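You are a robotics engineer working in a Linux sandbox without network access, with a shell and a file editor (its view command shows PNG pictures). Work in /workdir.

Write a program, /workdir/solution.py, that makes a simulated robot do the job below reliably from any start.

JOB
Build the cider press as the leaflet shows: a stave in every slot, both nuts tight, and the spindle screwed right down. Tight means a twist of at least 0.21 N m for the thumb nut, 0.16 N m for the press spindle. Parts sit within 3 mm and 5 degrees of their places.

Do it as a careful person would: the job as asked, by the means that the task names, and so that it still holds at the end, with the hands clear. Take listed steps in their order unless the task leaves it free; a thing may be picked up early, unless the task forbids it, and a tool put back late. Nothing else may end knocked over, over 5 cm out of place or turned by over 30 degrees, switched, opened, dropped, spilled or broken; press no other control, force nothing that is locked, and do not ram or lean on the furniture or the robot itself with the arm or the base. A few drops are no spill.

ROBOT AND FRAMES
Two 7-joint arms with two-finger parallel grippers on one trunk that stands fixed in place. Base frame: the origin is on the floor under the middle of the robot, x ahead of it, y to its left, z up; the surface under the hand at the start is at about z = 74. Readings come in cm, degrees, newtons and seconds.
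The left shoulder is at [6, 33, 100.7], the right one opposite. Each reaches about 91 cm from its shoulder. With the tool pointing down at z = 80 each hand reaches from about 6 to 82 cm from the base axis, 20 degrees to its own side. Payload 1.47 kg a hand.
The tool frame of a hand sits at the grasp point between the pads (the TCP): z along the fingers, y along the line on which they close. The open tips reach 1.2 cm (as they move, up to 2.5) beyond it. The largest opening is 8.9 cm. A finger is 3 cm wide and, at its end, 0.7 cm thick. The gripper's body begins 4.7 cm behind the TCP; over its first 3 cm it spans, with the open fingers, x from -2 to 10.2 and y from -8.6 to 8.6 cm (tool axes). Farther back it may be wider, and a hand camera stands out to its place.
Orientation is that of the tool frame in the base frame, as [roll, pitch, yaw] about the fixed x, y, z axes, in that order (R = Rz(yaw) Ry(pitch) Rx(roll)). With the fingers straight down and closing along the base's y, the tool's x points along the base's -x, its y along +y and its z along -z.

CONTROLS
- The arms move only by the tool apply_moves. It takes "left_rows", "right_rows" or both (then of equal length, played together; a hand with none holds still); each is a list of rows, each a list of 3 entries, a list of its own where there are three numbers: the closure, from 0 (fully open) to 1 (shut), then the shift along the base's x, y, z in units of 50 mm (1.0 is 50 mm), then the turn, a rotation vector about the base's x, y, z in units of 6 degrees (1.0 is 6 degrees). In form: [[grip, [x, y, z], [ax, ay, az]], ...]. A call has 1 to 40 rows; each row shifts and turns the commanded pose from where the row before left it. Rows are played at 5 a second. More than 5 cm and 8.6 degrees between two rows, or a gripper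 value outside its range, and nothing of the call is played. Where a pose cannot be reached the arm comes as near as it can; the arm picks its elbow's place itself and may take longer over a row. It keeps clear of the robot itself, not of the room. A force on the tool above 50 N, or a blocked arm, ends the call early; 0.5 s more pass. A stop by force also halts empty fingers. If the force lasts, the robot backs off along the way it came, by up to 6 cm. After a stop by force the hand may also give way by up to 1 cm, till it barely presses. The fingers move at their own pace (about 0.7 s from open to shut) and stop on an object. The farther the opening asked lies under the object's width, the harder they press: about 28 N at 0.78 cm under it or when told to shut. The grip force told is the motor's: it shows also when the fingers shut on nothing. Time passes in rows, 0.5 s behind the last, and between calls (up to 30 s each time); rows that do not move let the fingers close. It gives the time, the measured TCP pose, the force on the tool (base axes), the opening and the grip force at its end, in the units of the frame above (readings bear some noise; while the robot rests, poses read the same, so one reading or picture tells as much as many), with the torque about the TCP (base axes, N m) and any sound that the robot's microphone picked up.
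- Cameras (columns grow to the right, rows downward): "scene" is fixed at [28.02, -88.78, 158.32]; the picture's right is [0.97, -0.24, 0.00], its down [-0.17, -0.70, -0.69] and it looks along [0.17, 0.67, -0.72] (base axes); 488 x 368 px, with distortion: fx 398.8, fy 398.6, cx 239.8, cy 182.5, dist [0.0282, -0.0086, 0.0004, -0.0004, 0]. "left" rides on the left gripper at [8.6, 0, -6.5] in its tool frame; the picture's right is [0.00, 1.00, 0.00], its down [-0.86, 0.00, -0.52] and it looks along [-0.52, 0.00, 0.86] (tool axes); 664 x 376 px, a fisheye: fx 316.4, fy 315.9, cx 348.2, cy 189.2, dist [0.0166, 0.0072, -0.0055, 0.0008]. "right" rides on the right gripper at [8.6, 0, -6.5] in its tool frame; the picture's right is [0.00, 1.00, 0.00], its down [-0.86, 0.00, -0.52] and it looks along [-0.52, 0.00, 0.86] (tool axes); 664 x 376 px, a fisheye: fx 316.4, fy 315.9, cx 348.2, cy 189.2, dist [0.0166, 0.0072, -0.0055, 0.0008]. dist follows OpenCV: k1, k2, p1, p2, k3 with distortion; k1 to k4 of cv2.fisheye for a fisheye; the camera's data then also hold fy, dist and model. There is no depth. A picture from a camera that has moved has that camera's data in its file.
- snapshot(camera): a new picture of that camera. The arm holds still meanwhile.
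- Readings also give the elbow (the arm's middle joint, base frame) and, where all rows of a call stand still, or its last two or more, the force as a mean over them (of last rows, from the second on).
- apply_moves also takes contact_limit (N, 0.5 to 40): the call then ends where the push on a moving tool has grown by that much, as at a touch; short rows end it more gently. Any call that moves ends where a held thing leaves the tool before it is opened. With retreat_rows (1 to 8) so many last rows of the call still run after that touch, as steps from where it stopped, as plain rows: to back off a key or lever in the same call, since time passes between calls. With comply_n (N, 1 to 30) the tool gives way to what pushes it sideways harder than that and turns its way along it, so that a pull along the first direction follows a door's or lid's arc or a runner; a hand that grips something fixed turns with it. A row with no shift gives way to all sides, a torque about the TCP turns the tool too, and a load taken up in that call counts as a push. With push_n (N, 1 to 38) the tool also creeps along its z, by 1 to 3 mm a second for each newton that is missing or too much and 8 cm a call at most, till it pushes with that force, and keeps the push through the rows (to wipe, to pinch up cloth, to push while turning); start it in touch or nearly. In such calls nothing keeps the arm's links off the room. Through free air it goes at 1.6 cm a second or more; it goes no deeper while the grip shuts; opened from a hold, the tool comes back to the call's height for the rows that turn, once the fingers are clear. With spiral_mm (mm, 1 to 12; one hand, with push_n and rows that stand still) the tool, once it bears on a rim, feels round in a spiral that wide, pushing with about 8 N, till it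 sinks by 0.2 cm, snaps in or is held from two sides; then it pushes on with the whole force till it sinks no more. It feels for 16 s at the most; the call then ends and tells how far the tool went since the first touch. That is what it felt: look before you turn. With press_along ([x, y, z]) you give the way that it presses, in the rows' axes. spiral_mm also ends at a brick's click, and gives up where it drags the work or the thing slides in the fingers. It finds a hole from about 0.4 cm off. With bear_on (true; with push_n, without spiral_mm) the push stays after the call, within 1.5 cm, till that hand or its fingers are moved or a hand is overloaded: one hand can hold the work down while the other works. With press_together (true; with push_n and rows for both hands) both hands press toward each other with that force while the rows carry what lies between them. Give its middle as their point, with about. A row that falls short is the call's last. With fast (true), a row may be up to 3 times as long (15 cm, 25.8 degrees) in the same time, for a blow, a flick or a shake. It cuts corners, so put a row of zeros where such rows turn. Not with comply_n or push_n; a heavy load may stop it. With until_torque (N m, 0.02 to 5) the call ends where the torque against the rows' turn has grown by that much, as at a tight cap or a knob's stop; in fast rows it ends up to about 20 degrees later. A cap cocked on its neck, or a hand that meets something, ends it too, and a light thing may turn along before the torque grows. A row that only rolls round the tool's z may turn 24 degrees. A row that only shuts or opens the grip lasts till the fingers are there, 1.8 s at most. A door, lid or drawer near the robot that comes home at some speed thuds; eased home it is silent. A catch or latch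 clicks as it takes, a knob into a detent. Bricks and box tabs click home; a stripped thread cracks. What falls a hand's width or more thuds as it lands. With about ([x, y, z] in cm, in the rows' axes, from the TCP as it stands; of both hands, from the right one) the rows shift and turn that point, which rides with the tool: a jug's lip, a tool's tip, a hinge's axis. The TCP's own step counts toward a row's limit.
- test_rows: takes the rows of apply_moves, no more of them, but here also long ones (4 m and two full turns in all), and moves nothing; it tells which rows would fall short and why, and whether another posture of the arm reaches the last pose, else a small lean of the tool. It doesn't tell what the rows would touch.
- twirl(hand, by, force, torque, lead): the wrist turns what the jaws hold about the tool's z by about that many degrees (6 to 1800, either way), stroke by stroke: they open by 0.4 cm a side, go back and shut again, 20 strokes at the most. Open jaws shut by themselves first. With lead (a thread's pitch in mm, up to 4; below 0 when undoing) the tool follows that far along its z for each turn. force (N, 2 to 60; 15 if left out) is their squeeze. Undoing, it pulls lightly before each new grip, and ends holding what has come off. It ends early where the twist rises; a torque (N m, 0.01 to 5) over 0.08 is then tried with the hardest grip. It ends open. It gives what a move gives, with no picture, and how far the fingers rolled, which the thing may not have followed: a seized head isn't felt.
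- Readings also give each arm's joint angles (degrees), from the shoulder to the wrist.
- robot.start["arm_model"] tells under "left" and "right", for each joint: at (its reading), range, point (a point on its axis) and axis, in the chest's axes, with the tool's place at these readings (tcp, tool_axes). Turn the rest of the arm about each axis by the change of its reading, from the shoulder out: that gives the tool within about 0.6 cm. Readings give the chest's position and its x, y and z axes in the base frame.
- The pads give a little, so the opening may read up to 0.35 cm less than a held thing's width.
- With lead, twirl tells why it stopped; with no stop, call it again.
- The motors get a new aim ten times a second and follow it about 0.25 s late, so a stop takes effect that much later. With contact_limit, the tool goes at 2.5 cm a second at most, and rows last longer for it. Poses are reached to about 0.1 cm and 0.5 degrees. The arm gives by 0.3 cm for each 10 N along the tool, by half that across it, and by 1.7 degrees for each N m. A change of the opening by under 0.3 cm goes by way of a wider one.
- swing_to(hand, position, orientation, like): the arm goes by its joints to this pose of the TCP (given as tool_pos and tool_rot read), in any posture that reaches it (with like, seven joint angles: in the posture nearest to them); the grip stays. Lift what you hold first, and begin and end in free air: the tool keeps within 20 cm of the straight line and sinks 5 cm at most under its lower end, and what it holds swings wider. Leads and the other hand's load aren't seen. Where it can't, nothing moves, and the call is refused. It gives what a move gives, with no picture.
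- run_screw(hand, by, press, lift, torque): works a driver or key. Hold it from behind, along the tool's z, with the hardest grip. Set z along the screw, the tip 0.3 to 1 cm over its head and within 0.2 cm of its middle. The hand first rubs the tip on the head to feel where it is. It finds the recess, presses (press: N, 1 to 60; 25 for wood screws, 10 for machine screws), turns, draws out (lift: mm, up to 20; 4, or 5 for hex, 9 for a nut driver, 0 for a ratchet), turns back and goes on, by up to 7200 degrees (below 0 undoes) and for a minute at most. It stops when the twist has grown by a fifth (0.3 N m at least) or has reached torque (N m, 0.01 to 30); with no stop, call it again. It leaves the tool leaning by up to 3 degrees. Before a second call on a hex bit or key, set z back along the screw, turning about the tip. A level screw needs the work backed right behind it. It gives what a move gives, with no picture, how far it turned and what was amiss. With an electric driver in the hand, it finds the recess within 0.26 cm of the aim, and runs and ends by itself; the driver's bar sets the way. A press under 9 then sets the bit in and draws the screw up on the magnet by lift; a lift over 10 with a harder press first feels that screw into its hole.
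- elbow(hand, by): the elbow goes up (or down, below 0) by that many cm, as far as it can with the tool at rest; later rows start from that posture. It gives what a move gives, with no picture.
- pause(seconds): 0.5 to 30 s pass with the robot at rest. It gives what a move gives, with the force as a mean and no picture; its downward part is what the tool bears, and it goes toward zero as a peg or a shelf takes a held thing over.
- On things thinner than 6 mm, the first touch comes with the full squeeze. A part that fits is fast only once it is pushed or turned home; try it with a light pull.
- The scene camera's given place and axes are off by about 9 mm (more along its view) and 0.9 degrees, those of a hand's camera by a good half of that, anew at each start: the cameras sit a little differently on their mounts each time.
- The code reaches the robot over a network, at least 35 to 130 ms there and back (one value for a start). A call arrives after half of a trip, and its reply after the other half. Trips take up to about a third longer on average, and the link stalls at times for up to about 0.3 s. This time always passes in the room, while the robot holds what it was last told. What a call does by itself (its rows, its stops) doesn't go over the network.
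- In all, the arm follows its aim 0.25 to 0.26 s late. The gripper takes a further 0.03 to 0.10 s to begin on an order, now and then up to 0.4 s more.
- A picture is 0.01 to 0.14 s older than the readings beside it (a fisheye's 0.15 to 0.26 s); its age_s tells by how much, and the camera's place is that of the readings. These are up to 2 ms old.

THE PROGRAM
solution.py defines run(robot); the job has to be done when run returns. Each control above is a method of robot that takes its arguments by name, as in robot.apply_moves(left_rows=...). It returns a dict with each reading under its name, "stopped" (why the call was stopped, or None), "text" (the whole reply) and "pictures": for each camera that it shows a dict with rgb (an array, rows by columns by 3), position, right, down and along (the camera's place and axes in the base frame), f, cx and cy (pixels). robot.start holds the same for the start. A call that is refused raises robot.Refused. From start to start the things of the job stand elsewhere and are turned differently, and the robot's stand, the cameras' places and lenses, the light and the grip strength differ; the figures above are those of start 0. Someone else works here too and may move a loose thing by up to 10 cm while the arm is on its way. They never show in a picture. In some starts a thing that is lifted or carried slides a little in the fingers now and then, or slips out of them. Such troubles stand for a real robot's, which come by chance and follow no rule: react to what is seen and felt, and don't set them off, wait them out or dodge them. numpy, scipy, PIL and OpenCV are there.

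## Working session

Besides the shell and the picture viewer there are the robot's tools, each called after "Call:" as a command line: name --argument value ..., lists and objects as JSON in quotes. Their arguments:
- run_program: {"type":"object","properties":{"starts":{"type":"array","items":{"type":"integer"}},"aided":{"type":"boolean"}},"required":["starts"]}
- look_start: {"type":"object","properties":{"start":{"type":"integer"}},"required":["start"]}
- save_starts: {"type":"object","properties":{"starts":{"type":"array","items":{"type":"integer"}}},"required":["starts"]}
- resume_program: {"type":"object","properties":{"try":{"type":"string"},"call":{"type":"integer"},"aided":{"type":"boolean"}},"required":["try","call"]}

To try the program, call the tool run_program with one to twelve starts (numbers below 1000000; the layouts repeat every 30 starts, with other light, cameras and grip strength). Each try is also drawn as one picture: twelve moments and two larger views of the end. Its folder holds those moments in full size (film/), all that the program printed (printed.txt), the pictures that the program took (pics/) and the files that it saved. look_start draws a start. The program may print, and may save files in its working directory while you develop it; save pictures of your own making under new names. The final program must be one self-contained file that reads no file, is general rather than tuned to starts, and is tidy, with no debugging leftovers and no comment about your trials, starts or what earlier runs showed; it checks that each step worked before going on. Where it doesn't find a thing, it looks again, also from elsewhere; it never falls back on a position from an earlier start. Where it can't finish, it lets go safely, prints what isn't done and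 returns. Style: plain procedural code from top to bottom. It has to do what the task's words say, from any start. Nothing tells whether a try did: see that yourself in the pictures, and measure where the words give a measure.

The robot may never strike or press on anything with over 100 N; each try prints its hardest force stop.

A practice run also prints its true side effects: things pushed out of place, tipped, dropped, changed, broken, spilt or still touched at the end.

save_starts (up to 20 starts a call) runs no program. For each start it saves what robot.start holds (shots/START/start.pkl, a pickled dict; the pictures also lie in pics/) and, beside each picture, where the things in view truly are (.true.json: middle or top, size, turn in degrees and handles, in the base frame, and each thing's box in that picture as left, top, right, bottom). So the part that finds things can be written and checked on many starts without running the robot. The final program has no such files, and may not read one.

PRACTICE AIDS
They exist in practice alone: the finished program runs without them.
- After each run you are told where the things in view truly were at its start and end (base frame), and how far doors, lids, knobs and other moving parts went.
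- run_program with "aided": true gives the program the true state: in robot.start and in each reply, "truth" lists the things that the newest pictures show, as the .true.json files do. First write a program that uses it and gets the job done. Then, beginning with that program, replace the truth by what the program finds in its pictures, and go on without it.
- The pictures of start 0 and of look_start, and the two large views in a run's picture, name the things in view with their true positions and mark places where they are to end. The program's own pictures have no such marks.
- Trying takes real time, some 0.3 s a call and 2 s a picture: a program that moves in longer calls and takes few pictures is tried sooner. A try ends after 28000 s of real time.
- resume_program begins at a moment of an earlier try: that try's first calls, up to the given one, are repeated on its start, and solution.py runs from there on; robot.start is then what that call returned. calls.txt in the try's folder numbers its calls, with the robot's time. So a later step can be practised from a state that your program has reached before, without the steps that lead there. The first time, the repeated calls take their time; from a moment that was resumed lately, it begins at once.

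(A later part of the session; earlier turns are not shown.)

```bash
cd /workdir && cat src/30_vision.py src/35_hunt.py src/40_survey.py
```

```text
# ---------------------------------------------------------------- seeing

def look(hand):
    """A picture from a hand at rest, with what is needed to measure in it."""
    picture = call('snapshot', camera=hand)['pictures'][hand]
    view = dict(picture, hand=hand, tool=tool_pose(hand), width=opening(hand))
    dev_keep(view)  # DEV
    return dict(view, tone=16 * np.sqrt(picture['rgb'].astype(np.float32) + 4))


def camera_pose(view):
    return view['tool'] @ state['mount'][view['hand']]


def project(view, points, camera=None):
    """Where points of the base frame appear in a fisheye picture."""
    camera = camera_pose(view) if camera is None else camera
    local = (points - camera[:3, 3]) @ camera[:3, :3]
    off_axis = np.maximum(np.hypot(local[..., 0], local[..., 1]), 1e-9)
    angle = np.minimum(np.arctan2(off_axis, local[..., 2]), 1.4)
    scale = angle * np.polyval([*view['dist'][::-1], 1], angle ** 2) / off_axis
    return local[..., :2] * scale[..., None] * [view['f'], view['fy']] + [view['cx'], view['cy']]


def sample(image, pixels):
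    pixels = pixels.astype(np.float32)
    return cv2.remap(image, pixels[..., 0], pixels[..., 1], cv2.INTER_LINEAR)


def clear_pixels(view):
    """1 where the picture shows the room, 0 at its border and behind the fingers."""
    if 'clear' not in view:
        rows, columns = np.indices(view['rgb'].shape[:2])
        clear = np.pad(np.ones_like(rows[3:-3, 3:-3], np.uint8), 3)
        clear[np.hypot(columns - view['cx'], rows - view['cy']) > 1.02 * view['f']] = 0
        for solid in finger_solids(view['width']) + knuckle_solids(view['width']):
            corners = project(view, apply(view['tool'], cloud(solid, 2.)))
            cv2.fillConvexPoly(clear, cv2.convexHull(np.round(corners).astype(np.int32)), 0)
        view['clear'] = cv2.erode(clear, np.ones((5, 5), np.uint8)).astype(np.float32)
    return view['clear']


def visible_edges(model, eye):
    """Points and directions of the edges and outlines that are seen from eye, all in the thing's frame."""
    points, directions, first, second = model['edges'].transpose(1, 0, 2)
    sight = eye - points
    sight /= np.linalg.norm(sight, axis=1)[:, None]
    facing = np.maximum((sight * first).sum(1), (sight * second).sum(1)) > .12
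    points, directions = list(points[facing]), list(directions[facing])
    for solid in model['solids']:
        if 'radius' in solid and not solid['lobes']:
            away = (eye - solid['pose'][:3, 3])[:2]
            if np.hypot(*away) > 1.3 * solid['radius']:
                for side in -1, 1:
                    angle = np.arctan2(away[1], away[0]) + side * np.arccos(solid['radius'] / np.hypot(*away))
                    foot = solid['pose'][:3, 3] + solid['radius'] * np.array([np.cos(angle), np.sin(angle), 0])
                    heights = np.arange(solid['low'] + .4, solid['high'] - .3, 1.5 * model['spacing'])
                    points += [foot + UP * z for z in heights]
                    directions += [UP] * len(heights)
    points, directions = np.reshape(points, (-1, 3)), np.reshape(directions, (-1, 3))
    sight = eye - points
    sight /= np.linalg.norm(sight, axis=1)[:, None]
    rays = points[:, None] + sight[:, None] * np.arange(.3, 12, .4)[:, None]
    hidden = np.zeros(len(points), bool)
    for solid in model['solids']:
        hidden |= inside(solid, rays).any(1)
    return points[~hidden], directions[~hidden]


def match_edges(view, model, pose, reach):
    """Looks for the picture's edge within reach pixels of each edge point of the model."""
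    points, directions = visible_edges(model, (inv(pose) @ camera_pose(view))[:3, 3])
    pixels = project(view, apply(pose, points))
    along = project(view, apply(pose, points + .01 * directions)) - pixels
    along /= np.maximum(np.linalg.norm(along, axis=1), 1e-9)[:, None]
    shown = sample(clear_pixels(view), np.r_[pixels, [[0, 0]]][None])[0, :-1] > .99
    points, pixels, along = points[shown], pixels[shown], along[shown]
    normals = along[:, ::-1] * [1, -1]
    if not len(points):
        return points, pixels, normals, np.zeros(0), np.zeros(0, bool)
    steps = np.arange(-reach - 2, reach + 2.01, .25)
    lines = pixels[:, None] + normals[:, None] * steps[:, None]
    profiles = sum(sample(view['tone'], lines + along[:, None] * side) for side in (-1, 0, 1)) / 3
    slope = 4 * np.linalg.norm(ndimage.gaussian_filter1d(profiles, 2.8, axis=1, order=1, mode='nearest'), axis=2)
    peaks = slope * (slope >= ndimage.maximum_filter1d(slope, 3, axis=1))
    best = (peaks * np.exp(-.5 * (steps / reach) ** 2))[:, 8:-8].argmax(1) + 8
    row = np.arange(len(points))
    before, top, after = slope[row, best - 1], slope[row, best], slope[row, best + 1]
    offsets = steps[best] + .25 * np.clip((before - after) / (2 * (before - 2 * top + after) - 1e-9), -1, 1)
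    return points, pixels + normals * offsets[:, None], normals, offsets, peaks[row, best] > 5


def pixel_rates(view, points, normals, axes):
    """How fast points move along their normals in the picture as they shift along and turn about axes."""
    moved = project(view, points + .01 * axes[:3, :3].T[:, None]) - project(view, points)
    rates = 100 * (moved * normals).sum(2).T
    return np.c_[rates, np.radians(np.cross(apply(inv(axes), points), rates))]


def adjust(things, views, freedoms, reaches=(6, 4, 2.5, 1.5, 1.5), axes=None, mounts=False, guesses=None):
    """Moves the things, and with mounts the cameras on their hands, till their edges meet the pictures'.

    A freedom says how far a thing may be off: three shifts and three turns, in its own frame or in axes.
    guesses gives, view by view, where the first thing seems to be.
    """
    scale = np.concatenate([*freedoms, np.tile([.5, .5, .5, .5, .5, .5], 2) * mounts])
    slots = {hand: 6 * (len(things) + k) for k, hand in enumerate(HANDS)}
    total = np.zeros(len(scale))
    for reach in reaches:
        rows, gaps = [], []
        for k, thing in enumerate(things):
            for number, view in enumerate(views):
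                start = guesses[number] if guesses and reach == reaches[0] else thing['pose']
                points, pixels, normals, _, seen = match_edges(view, thing['model'], start, reach)
                points, pixels, normals = apply(thing['pose'], points[seen]), pixels[seen], normals[seen]
                row = np.zeros((len(points), len(scale)))
                row[:, 6 * k:6 * k + 6] = pixel_rates(view, points, normals, thing['pose'] if axes is None else axes)
                if mounts:
                    row[:, slots[view['hand']]:][:, :6] = -pixel_rates(view, points, normals, camera_pose(view))
                rows.append(row * scale)
                gaps.append(((pixels - project(view, points)) * normals).sum(1))
        rows, gaps, step = np.concatenate(rows), np.concatenate(gaps), np.zeros(len(scale))
        for width in np.geomspace(2 * reach, max(.4, reach / 5), 8):
            weighted = rows.T / (1 + ((gaps - rows @ step) / width) ** 2)
            step = np.linalg.solve(weighted @ rows + np.eye(len(scale)), weighted @ gaps - total)
        total += step
        for k, thing in enumerate(things):
            frame = thing['pose'] if axes is None else axes
            thing['pose'] = frame @ nudge((step * scale)[6 * k:]) @ inv(frame) @ thing['pose']
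        for hand, slot in slots.items():
            state['mount'][hand] = state['mount'][hand] @ nudge((step * scale)[slot:])


def fit(model, pose, views, freedom, **options):
    """Refines one pose; gives it and how well the pictures bear it out."""
    thing = dict(model=model, pose=pose)
    adjust([thing], views, [freedom], **options)
    return thing['pose'], support(model, thing['pose'], views)


def best_of(model, poses, views):
    return max(poses, key=lambda pose: support(model, pose, views))


def support(model, pose, views):
    """The share of a model's visible edge points that lie on an edge in the pictures."""
    hits = []
    for view in views:
        near = max(.9, .06 * view['f'] / np.linalg.norm((camera_pose(view) - pose)[:3, 3]))
        _, _, _, offsets, seen = match_edges(view, model, pose, 2 * near)
        hits += list(seen & (np.abs(offsets) < near))
    return sum(hits) / max(len(hits), .2 * len(model['edges']))


def plane(xs, ys, z):
    return np.stack([*np.meshgrid(xs, ys, indexing='ij'), np.full((len(xs), len(ys)), z)], -1).astype(np.float32)


def table_tone(views):
    """The colour of the table top in these pictures: that of the greener half of it."""
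    points = plane(np.arange(44., 76.), np.arange(-45., 45.), TABLE)
    tones = np.concatenate([sample(view['tone'], project(view, points))[sample(clear_pixels(view),
                            project(view, points)) > .99] for view in views])
    green = tones[:, 1] / tones[:, 0]
    return np.median(tones[green > np.median(green)], 0)


def has_tint(tones, hand, tint):
    """Which pixels have the named colour, judged against the table's in the same camera."""
    red, green, blue = np.moveaxis(2 * np.log(np.maximum(tones, 1) / state['table tone'][hand]), -1, 0)
    looks = np.stack([red - green, green - blue, green], -1)
    return ((looks > TINTS[tint][0]) & (looks < TINTS[tint][1])).all(-1)


def from_above(views, xs, ys, z, tint):
    """The level z as the pictures show it: its edges, with their angles doubled, and where it has the tint."""
    points = plane(xs, ys, z)
    edges = colour = count = 0
    for view in views:
        pixels = project(view, points)
        cell = (xs[1] - xs[0]) * view['f'] / max(camera_pose(view)[2, 3] - z, 5.)
        plan = sample(cv2.GaussianBlur(view['tone'], (0, 0), max(.4 * cell, .5)), pixels)
        clear = cv2.erode(sample(clear_pixels(view), pixels), np.ones((3, 3))) > .99
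        doubled = ((cv2.Sobel(plan, -1, 0, 1) + 1j * cv2.Sobel(plan, -1, 1, 0)) ** 2).sum(2) / 64
        edges = edges + clear * doubled / (np.abs(doubled) + 10 ** 2)
        colour = colour + clear * has_tint(plan, view['hand'], tint)
        count = count + clear
    count = np.maximum(count, min(len(views), 2))
    return (edges / count).astype(np.complex64), (colour / count).astype(np.float32)


def candidates(model, views, centre, half):
    """The five likeliest poses of a thing that stands on the table within half of centre, each with a score."""
    points, directions = visible_edges(model, 500 * UP)
    level = np.flatnonzero(np.abs(directions[:, 2]) < .3)
    level = level[np.linspace(0, len(level) - 1, min(len(level), 110)).astype(int)]
    normals = np.exp(-2j * np.radians(heading(directions[level].T) + 90))
    points = np.r_[points[level], model['faces']] + TABLE * UP
    radius = np.hypot(points[:, 0], points[:, 1]).max()
    step = np.clip(radius / 28, .2, .6)
    margin = int(radius / step) + 2
    xs, ys = [c + step * np.arange(-int(h / step) - margin, int(h / step) + margin + 1) for c, h in zip(centre, half)]
    heights = np.round(points[:, 2] / (2 * step)) * 2 * step
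    fields = {z: from_above(views, xs, ys, points[heights == z, 2].mean(), model['tint']) for z in set(heights)}
    period = max(model['period'], 1)
    yaws = np.arange(-period / 2, period / 2, np.degrees(1.6 * step / radius))
    scores = []
    for yaw in yaws:
        cells = np.round(apply(turn(z=yaw), points)[:, :2] / step).astype(int) + margin
        windows = [np.s_[i:i + len(xs) - 2 * margin, j:j + len(ys) - 2 * margin] for i, j in cells]
        turned = (normals * np.exp(-2j * np.radians(yaw))).astype(np.complex64)
        edges = sum((fields[z][0][window] * normal).real for z, window, normal in zip(heights, windows, turned))
        colour = sum(fields[z][1][window] for z, window in list(zip(heights, windows))[len(level):])
        scores.append(edges / len(level) * (.1 + colour / len(model['faces'])))
    best, turned = np.max(scores, 0), np.argmax(scores, 0)
    peaks = np.argwhere(best == ndimage.maximum_filter(best, int(2.5 / step)))
    peaks = sorted(peaks.tolist(), key=lambda cell: -best[tuple(cell)])[:5]
    return [(best[i, j], shift(xs[i + margin], ys[j + margin], TABLE) @ turn(z=yaws[turned[i, j]])) for i, j in peaks]


# ---------------------------------------------------------------- seeing a part that lies anyhow

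def fresh_clues(view, tint, known):
    """A picture's edges (angles doubled) and its pixels of the tint, less what the known things account for."""
    lines, cover = np.ones_like(clear_pixels(view)), np.ones_like(clear_pixels(view))
    for thing in known:
        points, directions = visible_edges(thing['model'], (inv(thing['pose']) @ camera_pose(view))[:3, 3])
        ends = points[:, None] + directions[:, None] * thing['model']['spacing'] * [[-.7], [.7]]
        cv2.polylines(lines, np.round(project(view, apply(thing['pose'], ends))).astype(np.int32), False, 0, 3)
        for points in thing['model']['clouds'] if thing['model']['tint'] == tint else []:
            outline = cv2.convexHull(np.round(project(view, apply(thing['pose'], points))).astype(np.int32))
            cv2.fillConvexPoly(cover, outline, .6)
    tone = cv2.GaussianBlur(view['tone'], (0, 0), .7)
    doubled = ((cv2.Sobel(tone, -1, 1, 0) + 1j * cv2.Sobel(tone, -1, 0, 1)) ** 2).sum(2) / 64
    edges = lines * doubled / (np.abs(doubled) + 10 ** 2)
    colour = cover * has_tint(tone, view['hand'], tint)
    return (np.dstack([edges.real, edges.imag, colour]) * clear_pixels(view)[..., None]).astype(np.float32)


def likeness(poses, edges, body, views, clues):
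    """Scores many poses at once by the clues along these edges and at these points inside the part."""
    turns, places, count = poses[:, :3, :3], poses[:, None, :3, 3], len(edges)
    points = np.r_[edges[:, 0], edges[:, 0] + .05 * edges[:, 1], body] @ turns.transpose(0, 2, 1) + places
    sharp = shown = colour = 0
    for view, clue in zip(views, clues):
        eyes = ((camera_pose(view)[:3, 3] - places) @ turns)[:, 0]
        facing = np.maximum(*[eyes @ edges[:, face].T - (edges[:, 0] * edges[:, face]).sum(1) for face in (2, 3)]) > 2
        pixels = project(view, points)
        found = sample(clue, pixels)
        along = (pixels[:, count:2 * count] - pixels[:, :count]) @ [1, 1j]
        across = -along ** 2 / (np.abs(along) ** 2 + 1e-9)
        sharp += (facing * (found[:, :count, 0] * across.real + found[:, :count, 1] * across.imag)).sum(1)
        shown += facing.sum(1)
        colour += found[:, 2 * count:, 2].mean(1) / len(views)
    return (.03 + sharp / np.maximum(shown, 1)) * colour ** 2


def many_poses(turns, places):
    poses = np.tile(np.eye(4), (len(turns), 1, 1))
    poses[:, :3, :3], poses[:, :3, 3] = turns.as_matrix(), places
    return poses


def scatter(body, views, clues, known, centre, half):
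    """Many poses that put the body on free places where the pictures have its tint; half of them lie square."""
    random, count = state['random'], 30000
    spots = random.uniform([*(centre[:2] - half), TABLE], [*(centre[:2] + half), TABLE + 23], (600, 1000, 3))
    votes = sum(sample(clue[..., 2], project(view, spots)) for view, clue in zip(views, clues)).ravel()
    best = np.argsort(-votes)[:count]
    spots = spots.reshape(-1, 3)[best]
    weights = ~occupied(spots, known) * votes[best].astype(float) ** 6 + 1e-9
    angles = random.uniform(-180, 180, (count, 3))
    angles[::2, :2] = 90 * np.round(angles[::2, :2] / 90)
    turns = Rotation.from_euler('zyz', angles, degrees=True)
    places = random.choice(spots, count, p=weights / weights.sum())
    return many_poses(turns, places - turns.apply(random.choice(body, count)))


def hunt(model, views, known, centre, half):
    """The likeliest poses of a part that lies anyhow within half of centre: the best of many are bred on."""
    random = state['random']
    clues = [fresh_clues(view, model['tint'], known) for view in views]
    body = random.uniform(model['edges'][:, 0].min(0), model['edges'][:, 0].max(0), (1000, 3))
    body = body[occupied(body, [dict(model=model, pose=np.eye(4))])][:16] - model['middle']
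    edges = random.permutation(model['edges'])[:48]
    edges[:, 0] -= model['middle']
    lever = np.sqrt(edges[:, 0].var(0).sum() - edges[:, 0].var(0))
    poses, kin = scatter(body, views, clues, known, centre, half), 1
    for keep, blur in (600, 5), (300, 4), (150, 3), (100, 2.5), (60, 2), (40, 1.5), (30, 1.5), (20, 1), (12, 1), (5, 1):
        poses[:, 2, 3] = np.maximum(poses[:, 2, 3], TABLE - (poses[:, 2, :3] @ edges[:, 0].T).min(1))
        blurred = [cv2.GaussianBlur(clue, (0, 0), blur) for clue in clues]
        scores = np.concatenate([likeness(some, edges, body, views, blurred) for some in np.array_split(poses, 15)])
        best = np.arange(0, len(poses), kin) + scores.reshape(-1, kin).argmax(1)
        best = best[np.argsort(-scores[best])[:keep]]
        winners, kin = poses[best], 24
        noise = (random.normal(size=(keep, kin, 6)) * np.linspace(0, blur / 9, kin)[:, None]).reshape(-1, 6)
        poses = np.repeat(winners, kin, 0) @ many_poses(Rotation.from_rotvec(noise[:, 3:] / lever), noise[:, :3])
    dev_note('hunt scores', scores[best])  # DEV
    return list(winners[scores[best] > .11] @ shift(*-model['middle']))

# ---------------------------------------------------------------- finding things

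INVENTORY = ['leaflet', 'rack', 'rack', 'beam', 'hoop', 'plate', 'spindle', 'spacer', 'thrust block', 'nut', 'nut']


def add_thing(kind, pose, **more):
    thing = dict(kind=kind, model=SHAPES[kind], pose=pose, status='standing', **more)
    state['things'].append(thing)
    return thing


def flat_freedom(model, shifted=1., turned=3.):
    return [shifted, shifted, 0, 0, 0, turned if model['period'] else 0]


def find(model, views, centre=(58, -5), half=(42, 68), own=(), expected=None):
    """The pose of a thing in the pictures, at a place that no other known thing takes; None if there is none."""
    taken = [thing for thing in state['things'] if not any(thing is other for other in own)]
    likely = [pose for score, pose in candidates(model, views, centre, half) if score > .2]
    best, found = .5, None
    for pose in likely if expected is None else [expected, *likely]:
        if occupied(apply(pose, model['faces'] - .7 * UP), taken).mean() > .25:
            continue
        pose, borne = fit(model, pose, views, flat_freedom(model), axes=shift(*pose[:3, 3]), reaches=(6, 4, 2.5, 1.5))
        dev_note('  candidate', round(borne, 2), dev_six(pose))  # DEV
        if borne > best + .02:
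            best, found = borne, pose
    return found


def overview(turn_number=0):
    """Pictures of the whole table from both hands; each further turn takes them from other places."""
    views = []
    for hand in sorted(HANDS, key=lambda hand: hand not in state['out']):
        use(hand)
        set_fingers(hand, 0)
        for x, y in (44, 40), (67, 38), (65, 10), (44, 10):
            x, y = x - 5 * (turn_number % 2), y + 7 * min(turn_number, 1) * (-1) ** turn_number
            travel(hand, shift(x, y * HANDS[hand], 112) @ pointing_down(180 - 10 * HANDS[hand], -28))
            views.append(look(hand))
    return views


def find_base(views):
    """Finds the base by its slots, and sets the cameras' mounts roughly right on it."""
    deck = dict(model=SHAPES['deck'], pose=candidates(SHAPES['deck'], views, (58, 0), (32, 35))[0][1])
    guesses = [find(deck['model'], [view], deck['pose'][:2, 3], (2.5, 2.5)) for view in views]
    showing = [view for view, guess in zip(views, guesses) if guess is not None]
    if {view['hand'] for view in showing} != set(HANDS):
        return None
    guesses = [guess @ turn(z=30 * round(rotvec(inv(guess) @ deck['pose'])[2] / 30))
               for guess in guesses if guess is not None]
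    adjust([deck], showing, [flat_freedom(deck['model'])], (2.5, 4, 3, 2, 1.5), mounts=True, guesses=guesses)
    poses = [deck['pose'] @ turn(z=yaw) for yaw in range(-90, 90, 30)]
    return add_thing('base', best_of(SHAPES['base'], poses, views))


def find_leaflet(views):
    """The leaflet's foot shows where it stands; sliding the model along that finds its ends."""
    model = SHAPES['leaflet']
    score, foot = candidates(model, views, (80, 0), (25, 25))[0]
    foot = fit(model, foot, views, flat_freedom(model))[0]
    return best_of(model, [foot @ shift(y=y) for y in np.arange(-12, 12, .3)], views) if score > .4 else None


def views_round(hand, centre, nearest):
    """Pictures of a point from all round, from nearest cm away or as little more as there is room."""
    use(hand)
    set_fingers(hand, 0)
    heights, points = height_map(2.), np.concatenate(hand_points(0))
    rolls = 50, 115, 180, 245, 310
    views = []
    for roll in rolls[::-1] if wrist_roll(hand, tool_pose(hand)) > 180 else rolls:
        yaw = heading(centre - shoulder(hand)) + HANDS[hand] * roll
        for distance, pitch in itertools.product(nearest + np.arange(0, 13, 4), (0, -15, 15, -30)):
            tool = pointing_down(yaw, pitch)
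            tool = shift(*(centre - apply(tool @ CAMERA_MOUNT, [0, -.15 * distance, distance]))) @ tool
            if spare_reach(hand, tool) > 1 and lift_needed(heights, tool, points) < 0:
                with contextlib.suppress(Mishap):
                    travel(hand, tool)
                    views.append(look(hand))
                break
    return views


def survey():
    """Finds everything on the table and calibrates both hand cameras on it."""
    missing = list(INVENTORY)
    for turn_number in range(3):
        views = overview(turn_number)
        state['table tone'] = {hand: table_tone([view for view in views if view['hand'] == hand]) for hand in HANDS}
        state['base'] = state['base'] or find_base(views)
        if state['base']:
            for kind in list(missing):
                dev_note('find', kind)  # DEV
                pose = find_leaflet(views) if kind == 'leaflet' else find(SHAPES[kind], views)
                if pose is not None:
                    add_thing(kind, pose)
                    missing.remove(kind)
            if not missing:
                break
    else:
        raise Trouble('not found: ' + (', '.join(missing) if state['base'] else 'the base'))
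    holder = find(SHAPES['holder'], views)
    if holder is not None:
        add_thing('holder', holder)
    for hand in sorted(HANDS, key=lambda hand: hand not in state['out']):
        views += views_round(hand, apply(state['base']['pose'], [0, 0, DECK]), 19)
    marks = [thing for thing in state['things'] if thing['kind'] not in ('arm base', 'leaflet')]
    adjust(marks, views, [flat_freedom(thing['model']) for thing in marks], (6, 4, 3, 2, 1.5, 1.5), mounts=True)
    dev_note('mounts', [np.r_[(inv(CAMERA_MOUNT) @ m)[:3, 3], rotvec(inv(CAMERA_MOUNT) @ m)] for m in state['mount'].values()])  # DEV
    dev_note('things', [(t['kind'], np.r_[t['pose'][:2, 3], rotvec(t['pose'])[2]], round(support(t['model'], t['pose'], views), 2)) for t in state['things'][2:]])  # DEV
    if support(SHAPES['base'], state['base']['pose'], views) < .6:
        raise Trouble('the pictures of the base do not agree')
    places = np.concatenate([apply(thing['pose'], thing['model']['edges'][:, 0])[:, :2] for thing in marks])
    state['table'] = places.min(0), places.max(0)
    for rack in [thing for thing in marks if thing['kind'] == 'rack']:
        rack['model'] = rack_shape([])
        for at in RACK_PLACES:
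            add_thing('stave', rack['pose'] @ shift(*at, 1.), rack=rack, at=at)
```

```bash
cd /workdir && cat src/50_plan.py src/90_run.py
```

```text
# ---------------------------------------------------------------- choosing grips

# width: between the pads; band: the heights on the part that they may hold; spots: where, in its plan;
# step: the turn from one equal grip to the next; lead: how far it slides into its place.
PARTS = {
    'plate': dict(width=1.59, band=(3.3, 6.1), spots=[(0, 0)], step=15, lead=0.),
    'spacer': dict(width=4.8, band=(.8, 3.), spots=[(0, 0)], step=15, lead=4.7),
    'thrust block': dict(width=3.75, band=(.8, 2.7), spots=[(0, 0)], step=15, lead=1.7),
    'stave': dict(width=1., band=(7.6, 9.6), spots=[(0, 0)], step=180, lead=1.8),
    'hoop': dict(width=1.81, band=(.6, 2.05), spots=[(0, 6.3), (0, -6.3)], step=30, lead=1.05),
    'beam': dict(width=3.6, band=(.6, 2.2), spots=[(0, 0), (3.5, 0)], step=180, lead=3.6),
    'nut': dict(width=2.9, band=(.35, 1.6), spots=[(0, 0)], step=15, lead=.6),
    'spindle': dict(width=4.86, band=(6., 7.7), spots=[(0, 0)], step=60, lead=3.4),
}
# For a part that lies on its side: the width, the band measured from its axis, the turn about that axis,
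# and places along it.
SIDE_GRIPS = {
    'stave': [(2.36, (-.33, .48), 90, (8.1, 6.5, 4.8)), (1., (-.6, 1.18), 0, (8.1, 6.5, 4.8))],
    'nut': [(2.9, (-1.28, 1.5), 0, (1.2, 1.45))],
    'spacer': [(4.8, (-1.28, 1.5), 0, (1.4, 1.8))],
    'thrust block': [(3.75, (-1.28, 1.5), 0, (1.4, 1.8))],
    'spindle': [(5.38, (-1.28, 1.5), 30, (6.4,))],
}
REVERSIBLE = 'stave', 'spacer', 'nut'
PITCHES = 0, -10, 10, -20, 20, -28, 28, -36, 36, -45, -57
HOVER = 7.
WIDE_GAP = 1.6
NARROW_GAP = .8


def grip_pose(width, band, pitch):
    """The tool's pose over the origin, with the lowest corner of the pads at the foot of the band."""
    (low, high), side, angle = band, 1 if pitch > 0 else -1, np.radians(abs(pitch))
    aside = min(1.5 * np.cos(angle), (high - low) / 3 / max(np.tan(angle), 1e-6))
    return shift(-side * aside, 0, low) @ pointing_down(0, pitch) @ shift(-1.5 * side, 0, -fingertip(width))


def top_grips(kind):
    """Grips from above on an upright part: the width, the tool's pose in the part's frame, and a cost."""
    width, band = PARTS[kind]['width'], PARTS[kind]['band']
    return [(width, shift(*spot) @ grip_pose(width, band, pitch), abs(spot[0]) + .3 * bool(pitch) - .01 * pitch)
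            for spot in PARTS[kind]['spots'] for pitch in PITCHES]


def side_grips(kind):
    return [(width, turn(z=yaw) @ shift(z=place) @ turn(y=side) @ grip_pose(width, band, pitch), .3 * rank)
            for width, band, yaw, places in SIDE_GRIPS.get(kind, []) for rank, place in enumerate(places)
            for side in (-90, 90) for pitch in PITCHES]


def alike(kind, pose, flips=False):
    """The poses that are the same as this one for such a part."""
    poses = [pose @ turn(z=yaw) for yaw in range(0, 360, PARTS[kind]['step'])]
    return poses + [pose @ upside_down(SHAPES[kind]) for pose in poses if flips and kind in REVERSIBLE]


def surroundings(ignored):
    """Maps to check a hand against: each with whether it is for the fingers, and the cost of reaching into it."""
    return [(height_map(margin, ignored if fingers else []), fingers, cost) for margin, fingers, cost in (
        (.05, True, np.inf), (.5, False, np.inf), (.5, True, 1.), (1.1, False, 1.5), (2., False, .5))]


def pose_cost(hand, tool, widths, maps, lift):
    """How awkward a pose is that the tool comes down to from lift above; infinite if it cannot be taken."""
    lean = np.degrees(np.arccos(np.clip(-tool[2, 2], -1, 1)))
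    if lean > 65 or abs(tool[2, 1]) > .35:
        return np.inf
    reach = min(spare_reach(hand, tool), spare_reach(hand, shift(z=lift) @ tool))
    roll = abs(wrist_roll(hand, tool) - 180)
    if reach < -.3 or roll > 160 - max(lean - 25, 0) or lift_needed(maps[-1][0], tool, forearm_points(hand, tool)) > 0:
        return np.inf
    cost = max(3 - reach, 0) ** 2 / 3 + (roll / 170) ** 4 + (lean / 31) ** 2 + 20 * tool[2, 1] ** 2
    for heights, fingers, penalty in maps:
        if cost < np.inf and lift_needed(heights, tool, hand_points(*widths)[not fingers]) > 0:
            cost += penalty
    return cost


def best_pose(hand, poses, grip, gap, maps, lift):
    """Which of a part's poses suits the hand best with this grip, after its cost."""
    width, tool, _ = grip
    costs = [pose_cost(hand, pose @ tool, (width, width + gap), maps, lift) for pose in poses]
    return min(costs), poses[np.argmin(costs)]


def plan(parts, grips, goals, lead, gap=WIDE_GAP, skew=0):
    """The best choice of part, hand and grip to bring one of the parts to one of the goals; None if there is none.

    With a skew the fingers come down askew, and turn the part as they shut.
    """
    kind, starts = parts[0]['kind'], []
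    for part in parts:
        maps, poses = surroundings([part]), alike(kind, part['pose'] @ turn(z=skew), flips=True)
        for hand, (number, grip) in itertools.product(HANDS, enumerate(grips)):
            cost, start = best_pose(hand, poses, grip, gap, maps, HOVER)
            cost += grip[2] + .4 * (hand not in state['out']) + .02 * np.linalg.norm((start - goals[0])[:3, 3])
            cost += 3 * sum(np.abs(start @ grip[1] - failed)[:3, :3].max() < .1 for failed in part.get('failed', []))
            starts.append((cost, hand, number, part, start))
    staves = [thing for thing in state['things'] if thing['kind'] == 'stave' and kind == 'hoop']
    maps, ends, least, best = surroundings(parts + staves), {}, np.inf, None
    for cost, hand, number, part, start in sorted(starts, key=lambda start: start[0]):
        if cost < least:
            if (hand, number) not in ends:
                ends[hand, number] = best_pose(hand, goals, grips[number], NARROW_GAP, maps,
                                               11. if kind == 'stave' else lead + 2)
            if cost + ends[hand, number][0] < least:
                least = cost + ends[hand, number][0]
                best = dict(part=part, hand=hand, width=grips[number][0], tool=grips[number][1], gap=gap, lead=lead,
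                            turned=inv(part['pose']) @ start, goal=ends[hand, number][1])
                best['cost'] = least  # DEV
    return best


def with_room(part, poses, margin):
    """Those of the poses in which the part would be margin away from everything else."""
    heights, points = height_map(margin, [part]), np.concatenate(part['model']['clouds'])
    return [pose for pose in poses if lift_needed(heights, pose, points) < .5]


def free_places(part):
    """The four roomiest places of the table near the part and the press."""
    room = cv2.distanceTransform((height_map(0., [part]) <= TABLE).astype(np.uint8), cv2.DIST_L2, 5) / 10
    places = [place for place in plane(np.arange(20, 90, 2), np.arange(-50, 51, 2), TABLE).reshape(-1, 3)
              if on_table(place, 5.)]
    between = (part['pose'] + state['base']['pose'])[:3, 3] / 2
    chosen = []
    for place in sorted(places, key=lambda place: .1 * np.linalg.norm(place - between) - min(room[map_cells(place)], 11)):
        if len(chosen) < 4 and all(np.linalg.norm(place - other) > 8 for other in chosen):
            chosen.append(place)
    return chosen


def free_poses(part):
    """Lists of poses for the part at free places: first upright, then tilted as it is now."""
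    tilted = shift(*-middle_of(part)) @ part['pose']
    tilted = shift(z=-apply(tilted, part['model']['edges'][:, 0])[:, 2].min()) @ tilted
    places = [shift(*place) @ turn(z=yaw) for place in free_places(part) for yaw in range(0, 360, 20)]
    yield with_room(part, places, 2.)
    yield [pose for place in with_room(part, [place @ tilted for place in places[::3]], 3.)
           for pose in alike(part['kind'], place, flips=True)]


def plan_stopover(part):
    """A way to set a part that lies awkwardly down at a free place, from where it can be taken as usual."""
    kind = part['kind']
    tries = [(WIDE_GAP, 0), (NARROW_GAP, 0)]
    for skew in 25, -25, 40, -40:
        if kind == 'stave':
            tries.append((2., skew))
        swept = [part['pose'] @ turn(z=yaw) for yaw in np.linspace(0, skew, 8)]
        if kind == 'beam' and len(with_room(part, swept, 1.)) == len(swept):
            tries.append((FULL_OPEN - PARTS[kind]['width'], skew))
    for goals in filter(None, free_poses(part)):
        for gap, skew in tries:
            choice = plan([part], top_grips(kind) + side_grips(kind), goals, 0., gap, skew)
            if choice:
                return choice
    return None


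def choose(parts, goal):
    """The next carry towards the goal. Parts that have gone astray come first, as they may lie in the way."""
    kind = parts[0]['kind']
    for group in filter(None, ([part for part in parts if part['status'] == 'astray'], parts)):
        direct = group, top_grips(kind), alike(kind, goal), PARTS[kind]['lead']
        choice = plan(*direct) or plan(*direct, NARROW_GAP) or plan_stopover(group[0])
        if choice:
            return choice
    raise Trouble('no hand can bring the %s to its place' % kind)


# ---------------------------------------------------------------- the job

def install(kind, goal, thread=None):
    """Brings a part of this kind to the goal, and screws it down if it has a thread. Mishaps are put right."""
    loose = [thing for thing in state['things'] if thing['kind'] == kind and thing['status'] != 'installed']
    for _ in range(24):
        missing = [part for part in loose if part['status'] == 'missing']
        placed = [part for part in loose if sits(part, goal)]
        try:
            if state['held']:
                set_down(*state['held'])
            elif missing:
                search(missing[0])
            elif not placed:
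                carry(choose(loose, goal))
            else:
                if thread:
                    screw(placed[0], *thread)
                placed[0]['status'] = 'installed'
                return placed[0]
        except Mishap as mishap:
            print('Trying again, as %s.' % mishap)
            dev_note('MISHAP', mishap)  # DEV
    raise Trouble('the %s is not in its place after many tries' % kind)


def build(undone):
    """The leaflet's steps in their order; each is struck off the list once it is done."""
    base = state['base']['pose']
    plate = install('plate', base @ shift(z=DECK))
    undone.remove('plate')
    install('spacer', plate['pose'] @ shift(z=1.43))
    undone.remove('spacer')
    install('thrust block', plate['pose'] @ shift(z=4.45))
    undone.remove('thrust block')
    slots = [base @ turn(z=30 * k) @ shift(6, 0, 3) @ turn(z=90) for k in range(12)]
    for slot in sorted(slots, key=lambda slot: -slot[0, 3]):
        install('stave', slot)
    undone.remove('staves')
    install('hoop', base @ shift(z=11.55))
    undone.remove('hoop')
    install('beam', base @ shift(z=15) @ turn(z=90))
    undone.remove('beam')
    for side in 1, -1:
        install('nut', base @ shift(0, side * POST, 18), (TABLE + 17.2, .125, .3))
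    undone.remove('nuts')
    install('spindle', base @ shift(z=14.25), (TABLE + 12.72, .4, .24))
    undone.remove('spindle')


def clear_away(homes):
    """Lets go of whatever is still held, on the table if that can be reached, and takes both hands back up."""
    for hand in list(state['held']):
        with contextlib.suppress(Trouble):
            set_down(hand)
        if state['held'].pop(hand, None):
            rise(hand, TABLE - tool_pose(hand)[2, 3], step=.5, contact_limit=TOUCH)
            set_fingers(hand, opening(hand) + NARROW_GAP)
    for hand in sorted(HANDS, key=lambda hand: hand not in state['out']):
        with contextlib.suppress(Trouble):
            travel(hand, homes[hand])


def run(robot):
    state.clear()
    state.update(robot=robot, now=dict(robot.start), things=[], base=None, held={}, aim={}, out=set(HANDS),
                 closure=dict.fromkeys(HANDS, 0.), mount=dict.fromkeys(HANDS, CAMERA_MOUNT),
                 table=(np.zeros(2), np.zeros(2)), random=np.random.default_rng(0))
    homes = {hand: tool_pose(hand) for hand in HANDS}
    for hand in HANDS:
        add_thing('arm base', shift(*shoulder(hand)[:2], TABLE))
    undone = ['plate', 'spacer', 'thrust block', 'staves', 'hoop', 'beam', 'nuts', 'spindle']
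    try:
        survey()
        pickle.dump(dev_world(), open('world.pkl', 'wb'))  # DEV
        build(undone)
        print('The press is built.')
        dev_side_view()  # DEV
    except Trouble as trouble:
        print('Stopping, as %s. Not done: %s.' % (trouble, ', '.join(undone)))
        dev_note('TROUBLE', trouble)  # DEV
    clear_away(homes)
```

```bash
cd /workdir && cat src/60_handle.py
```

```text
# ---------------------------------------------------------------- keeping track of parts

def sight(part, views, half=3.):
    """Finds a standing part again near where it was, a stave by its rack; gives how far it has moved, or None."""
    thing = part.get('rack', part)
    staves = [other for other in state['things'] if other.get('rack') is thing]
    model = rack_shape([stave['at'] for stave in staves]) if staves else part['model']
    before = thing['pose']
    pose = find(model, views, before[:2, 3], (half, half), own=[thing, *staves], expected=before)
    if pose is None:
        return None
    period, yaw = thing['model']['period'], rotvec(inv(before) @ pose)[2]
    thing['pose'] = pose @ turn(z=-period * round(yaw / period) if period else -yaw)
    for stave in staves:
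        stave['pose'] = thing['pose'] @ shift(*stave['at'], 1.)
    corners = model['edges'][:, 0]
    moved = np.linalg.norm(apply(thing['pose'], corners) - apply(before, corners), axis=1).max()
    dev_note('sight', thing['kind'], round(moved, 2), dev_six(thing['pose']))  # DEV
    return moved


def locate(part, views, centre, half):
    """Finds a part in the pictures, however it lies; True if it is there."""
    if 'rack' in part:
        sight(part, views, half)
    model = part['model']
    known = [thing for thing in state['things'] if thing is not part and thing['kind'] not in ('arm base', 'leaflet')]
    poses = hunt(model, views, known, centre, half)
    poses += [pose @ upside_down(model) for pose in poses] + [part['pose']]
    fits = [fit(model, pose, views, [.5, .5, .5, 5, 5, 5], reaches=(3, 2.5, 1.5, 1.5)) for pose in poses]
    pose, borne = max(fits, key=lambda found: found[1] + .03 * found[0][2, 2])
    dev_note('locate', part['kind'], np.array([f[1] for f in fits]), apply(pose, model['middle']), 'tilt', round(np.degrees(np.arccos(pose[2, 2])), 1))  # DEV
    dev_truth(part, pose)  # DEV
    if borne > .45:
        part['pose'] = pose
        part.pop('rack', None)
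    return borne > .45


def look_round(part, place):
    """Looks for a part from all round a place, and then from round the part if that lies farther off."""
    for _ in range(2):
        hand = min(HANDS, key=lambda hand: np.linalg.norm(place - shoulder(hand)) - 10 * (hand in state['out']))
        views = views_round(hand, np.minimum(place, [np.inf, np.inf, TABLE + 7]), 26)
        if len(views) < 2 or not locate(part, views, place, 20.):
            return False
        place, before = middle_of(part), place
        if np.hypot(*(place - before)[:2]) < 10:
            break
    return True


def search(part):
    """Looks for a missing part where it was last, then where it came from, then on the whole table."""
    for hand in state['out']:
        rise(hand, 5.)
    found = look_round(part, middle_of(part)) or look_round(part, part['origin'])
    for turn_number in range(2):
        found = found or (locate(part, overview(turn_number), state['base']['pose'][:3, 3], 60.)
                          and look_round(part, middle_of(part)))
    if not found:
        raise Trouble('the %s is nowhere to be seen' % part['kind'])
    part['status'] = 'astray'


def fit_height(hand, model, pose, offsets, yaws=(0,)):
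    """Measures in a new picture where along the vertical a part is; gives its pose and how well that is borne out."""
    views = [look(hand)]
    pose = best_of(model, [shift(z=z) @ pose @ turn(z=yaw) for z in offsets for yaw in yaws], views)
    freedom = [.03, .03, .2, 0, 0, 5 * (len(yaws) > 1)]
    return fit(model, pose, views, freedom, axes=shift(*pose[:3, 3]), reaches=(2.5, 1.5, 1.5))


def sits(part, goal):
    """Whether the part was seen upright at the goal, or screwed in below it."""
    error = middle_of(part) - apply(goal, part['model']['middle'])
    return np.hypot(*error[:2]) < .25 and -2 < error[2] < .4 and part['pose'][2, 2] > np.cos(np.radians(5))


# ---------------------------------------------------------------- handling parts

TOUCH = 4.


def grasp(choice):
    """Comes down on the chosen part and grips it. A standing part is checked in a picture on the way and below."""
    hand, part, width = choice['hand'], choice['part'], choice['width']
    standing = part['status'] == 'standing'
    part.update(status='missing', origin=middle_of(part))
    use(hand)
    set_fingers(hand, width + choice['gap'])
    travel(hand, shift(z=HOVER) @ part['pose'] @ choice['turned'] @ choice['tool'])
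    moved = sight(part, [look(hand)]) if standing else 0
    if moved is not None and moved < .5:
        tool = part['pose'] @ choice['turned'] @ choice['tool']
        if (move(hand, [shift(z=1.) @ tool], step=.5, contact_limit=TOUCH)
                or move(hand, [tool], step=.3, rest=3, contact_limit=TOUCH)):
            raise Mishap('the fingers touched something on their way down to the %s' % part['kind'])
        moved = sight(part, [look(hand)]) if standing else 0
    if moved is None or moved >= .5:
        part['status'] = 'missing' if moved is None else 'standing'
        raise Mishap('the %s is not where it was' % part['kind'])
    part['grip'] = inv(tool_pose(hand)) @ part['pose'] @ choice['turned']
    dev_note('grip error', dev_six(choice['tool'] @ part['grip']))  # DEV
    part['grip'][1, 3] = inv(choice['tool'])[1, 3]
    set_fingers(hand, 0)
    dev_note('gripped', opening(hand), state['now'][hand + '_gripper_force'], state['now'][hand + '_force'])  # DEV
    if not -.4 < opening(hand) - width < .3:
        set_fingers(hand, width + choice['gap'])
        raise Mishap('the fingers did not close on the %s as expected' % part['kind'])
    part.pop('rack', None)
    state['held'][hand] = part


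def ease_down(hand, target, point):
    """Comes down to the target in guarded steps, till point (tool frame) lies true or something is touched."""
    height = (tool_pose(hand) - target)[2, 3]
    for left in [height] * bool(height > 1.5) + [left for left in (1., .4) if left < height] + [0] * 3:
        aim = shift(z=left) @ target
        stopped = move(hand, [aim], step=.5 if left > .5 else .2, contact_limit=TOUCH)
        error = apply(tool_pose(hand), point) - apply(aim, point)
        if stopped or (left == 0 and np.hypot(*error[:2]) < .06):
            break
    dev_note('   ease', round(left, 1), error, rotvec(tool_pose(hand) @ inv(aim)))  # DEV


def depth_left(part, goal):
    return (part['pose'] - goal)[2, 3]


def slide_in(hand, part, goal, lead):
    """Lowers the held part onto its seat, feeling for the way in where it catches; True once it is there."""
    enough = min(.6 * lead, 1.1) or 1.2
    for _ in range(4):
        rise(hand, -depth_left(part, goal) - .5, step=.13, contact_limit=TOUCH)
        caught = depth_left(part, goal)
        dev_note('slide', round(caught, 2), state['now'][hand + '_force'], state['now'][hand + '_torque'])  # DEV
        if caught < enough:
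            return True
        if part['kind'] == 'stave':
            rise(hand, -caught, step=.1, contact_limit=2 * TOUCH)
        elif lead:
            feel('apply_moves', hand, push_n=8, spiral_mm=3, press_along=[0, 0, -1])
        dev_note('pushed', round(depth_left(part, goal), 2), state['now'][hand + '_force'], state['now']['stopped'])  # DEV
        if depth_left(part, goal) > caught - .25:
            break
    move(hand, [], rest=3)
    pose, borne = fit_height(hand, part['model'], part['pose'], np.arange(-1.5, .1, .07))
    dev_note('slid', round((pose - part['pose'])[2, 3], 2), round(borne, 2))  # DEV
    return borne > .5 and (pose - goal)[2, 3] < .25


def let_go(hand):
    del state['held'][hand]
    set_fingers(hand, opening(hand) + NARROW_GAP)
    rise(hand, 3., rest=3)


def put(hand, goal, lead):
    """Brings the held part over the goal, lines it up, slides it in, lets go and checks it in a picture."""
    part = state['held'][hand]
    travel(hand, shift(z=lead + 1.5) @ goal @ inv(part['grip']))
    for aside in 0, .15, -.15, .3, -.3:
        ease_down(hand, shift(z=lead + .4) @ goal @ shift(aside) @ inv(part['grip']), part['grip'][:3, 3])
        if slide_in(hand, part, goal, lead):
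            break
        rise(hand, lead + 1. - depth_left(part, goal), step=.5, rest=3)
    else:
        raise Mishap('the %s does not go into its place' % part['kind'])
    let_go(hand)
    model = IN_PRESS[part['kind']]
    pose, borne = fit(model, goal, [look(hand)], flat_freedom(model, .3, 2), reaches=(3, 2, 1.5))
    dev_note('check', part['kind'], round(borne, 2), dev_six(inv(goal) @ pose))  # DEV
    part['pose'] = pose
    if borne > .5 and sits(part, goal):
        part['status'] = 'standing'


def set_down(hand):
    """Puts what the hand holds on a free place of the table."""
    call('pause', seconds=1.)
    part = state['held'][hand]
    grip, maps = (opening(hand), inv(part['grip']), 0), surroundings([part])
    for goals in filter(None, free_poses(part)):
        cost, goal = best_pose(hand, goals, grip, NARROW_GAP, maps, 3.)
        if cost < np.inf:
            return put(hand, goal, 0.)
    raise Trouble('there is no free place for the %s' % part['kind'])


def carry(choice):
    """Takes the chosen part to the chosen goal; a grip that fails is remembered."""
    part = choice['part']
    dev_note('PLAN', part['kind'], choice['hand'], round(choice['cost'], 1), choice['width'], choice['gap'], 'lead', choice['lead'], 'leans', [round(np.degrees(np.arccos(-(p @ choice['tool'])[2, 2]))) for p in (part['pose'] @ choice['turned'], choice['goal'])], dev_six(choice['goal']))  # DEV
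    part.setdefault('failed', []).append(part['pose'] @ choice['turned'] @ choice['tool'])
    grasp(choice)
    put(choice['hand'], choice['goal'], choice['lead'])
    part['failed'].pop()


# ---------------------------------------------------------------- screwing

def screw(part, tight, pitch, torque):
    """Turns a nut or the spindle down, a turn at a time, till it bears the torque at the height tight."""
    kind, model = part['kind'], IN_PRESS[part['kind']]
    grip, maps = top_grips(kind)[0], surroundings([part])
    starts = {hand: best_pose(hand, alike(kind, part['pose']), grip, WIDE_GAP, maps, 3.) for hand in HANDS}
    hand = min(HANDS, key=lambda hand: starts[hand][0] + .4 * (hand not in state['out']))
    use(hand)
    set_fingers(hand, grip[0] + WIDE_GAP)
    travel(hand, shift(z=3.) @ starts[hand][1] @ grip[1])
    part.update(status='missing', origin=middle_of(part), pose=shift(*part['pose'][:3, 3]))
    stopped = None
    for _ in range(16):
        pose, borne = fit_height(hand, model, part['pose'], np.arange(-.6, .5, .07), range(0, model['period'] or 1, 6))
        dev_note('screw', kind, round(borne, 2), round(pose[2, 3] - tight, 2), dev_six(pose))  # DEV
        if borne < .35:
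            raise Mishap('the %s is not seen on its thread' % kind)
        part['pose'] = pose
        if stopped and 'torque' in stopped and abs(pose[2, 3] - tight) < .2:
            rise(hand, 3.)
            return
        # A stop short of the end is a thread that jams: it is eased by half a turn.
        by = -180 if stopped and pose[2, 3] > tight + .2 else 360
        tool = best_pose(hand, alike(kind, pose), grip, WIDE_GAP, maps, 0.)[1] @ grip[1]
        move(hand, [tool], step=.5, contact_limit=TOUCH)
        move(hand, [tool], rest=1)
        stopped = feel('twirl', hand, by=by, lead=np.sign(by) * pitch * 10, torque=torque)['stopped']
        dev_note('twirl', by, stopped, dev_six(inv(tool) @ tool_pose(hand)), state['now'][hand + '_joint angles'][6])  # DEV
        set_fingers(hand, grip[0] + WIDE_GAP)
    raise Trouble('the %s does not come tight' % kind)
```

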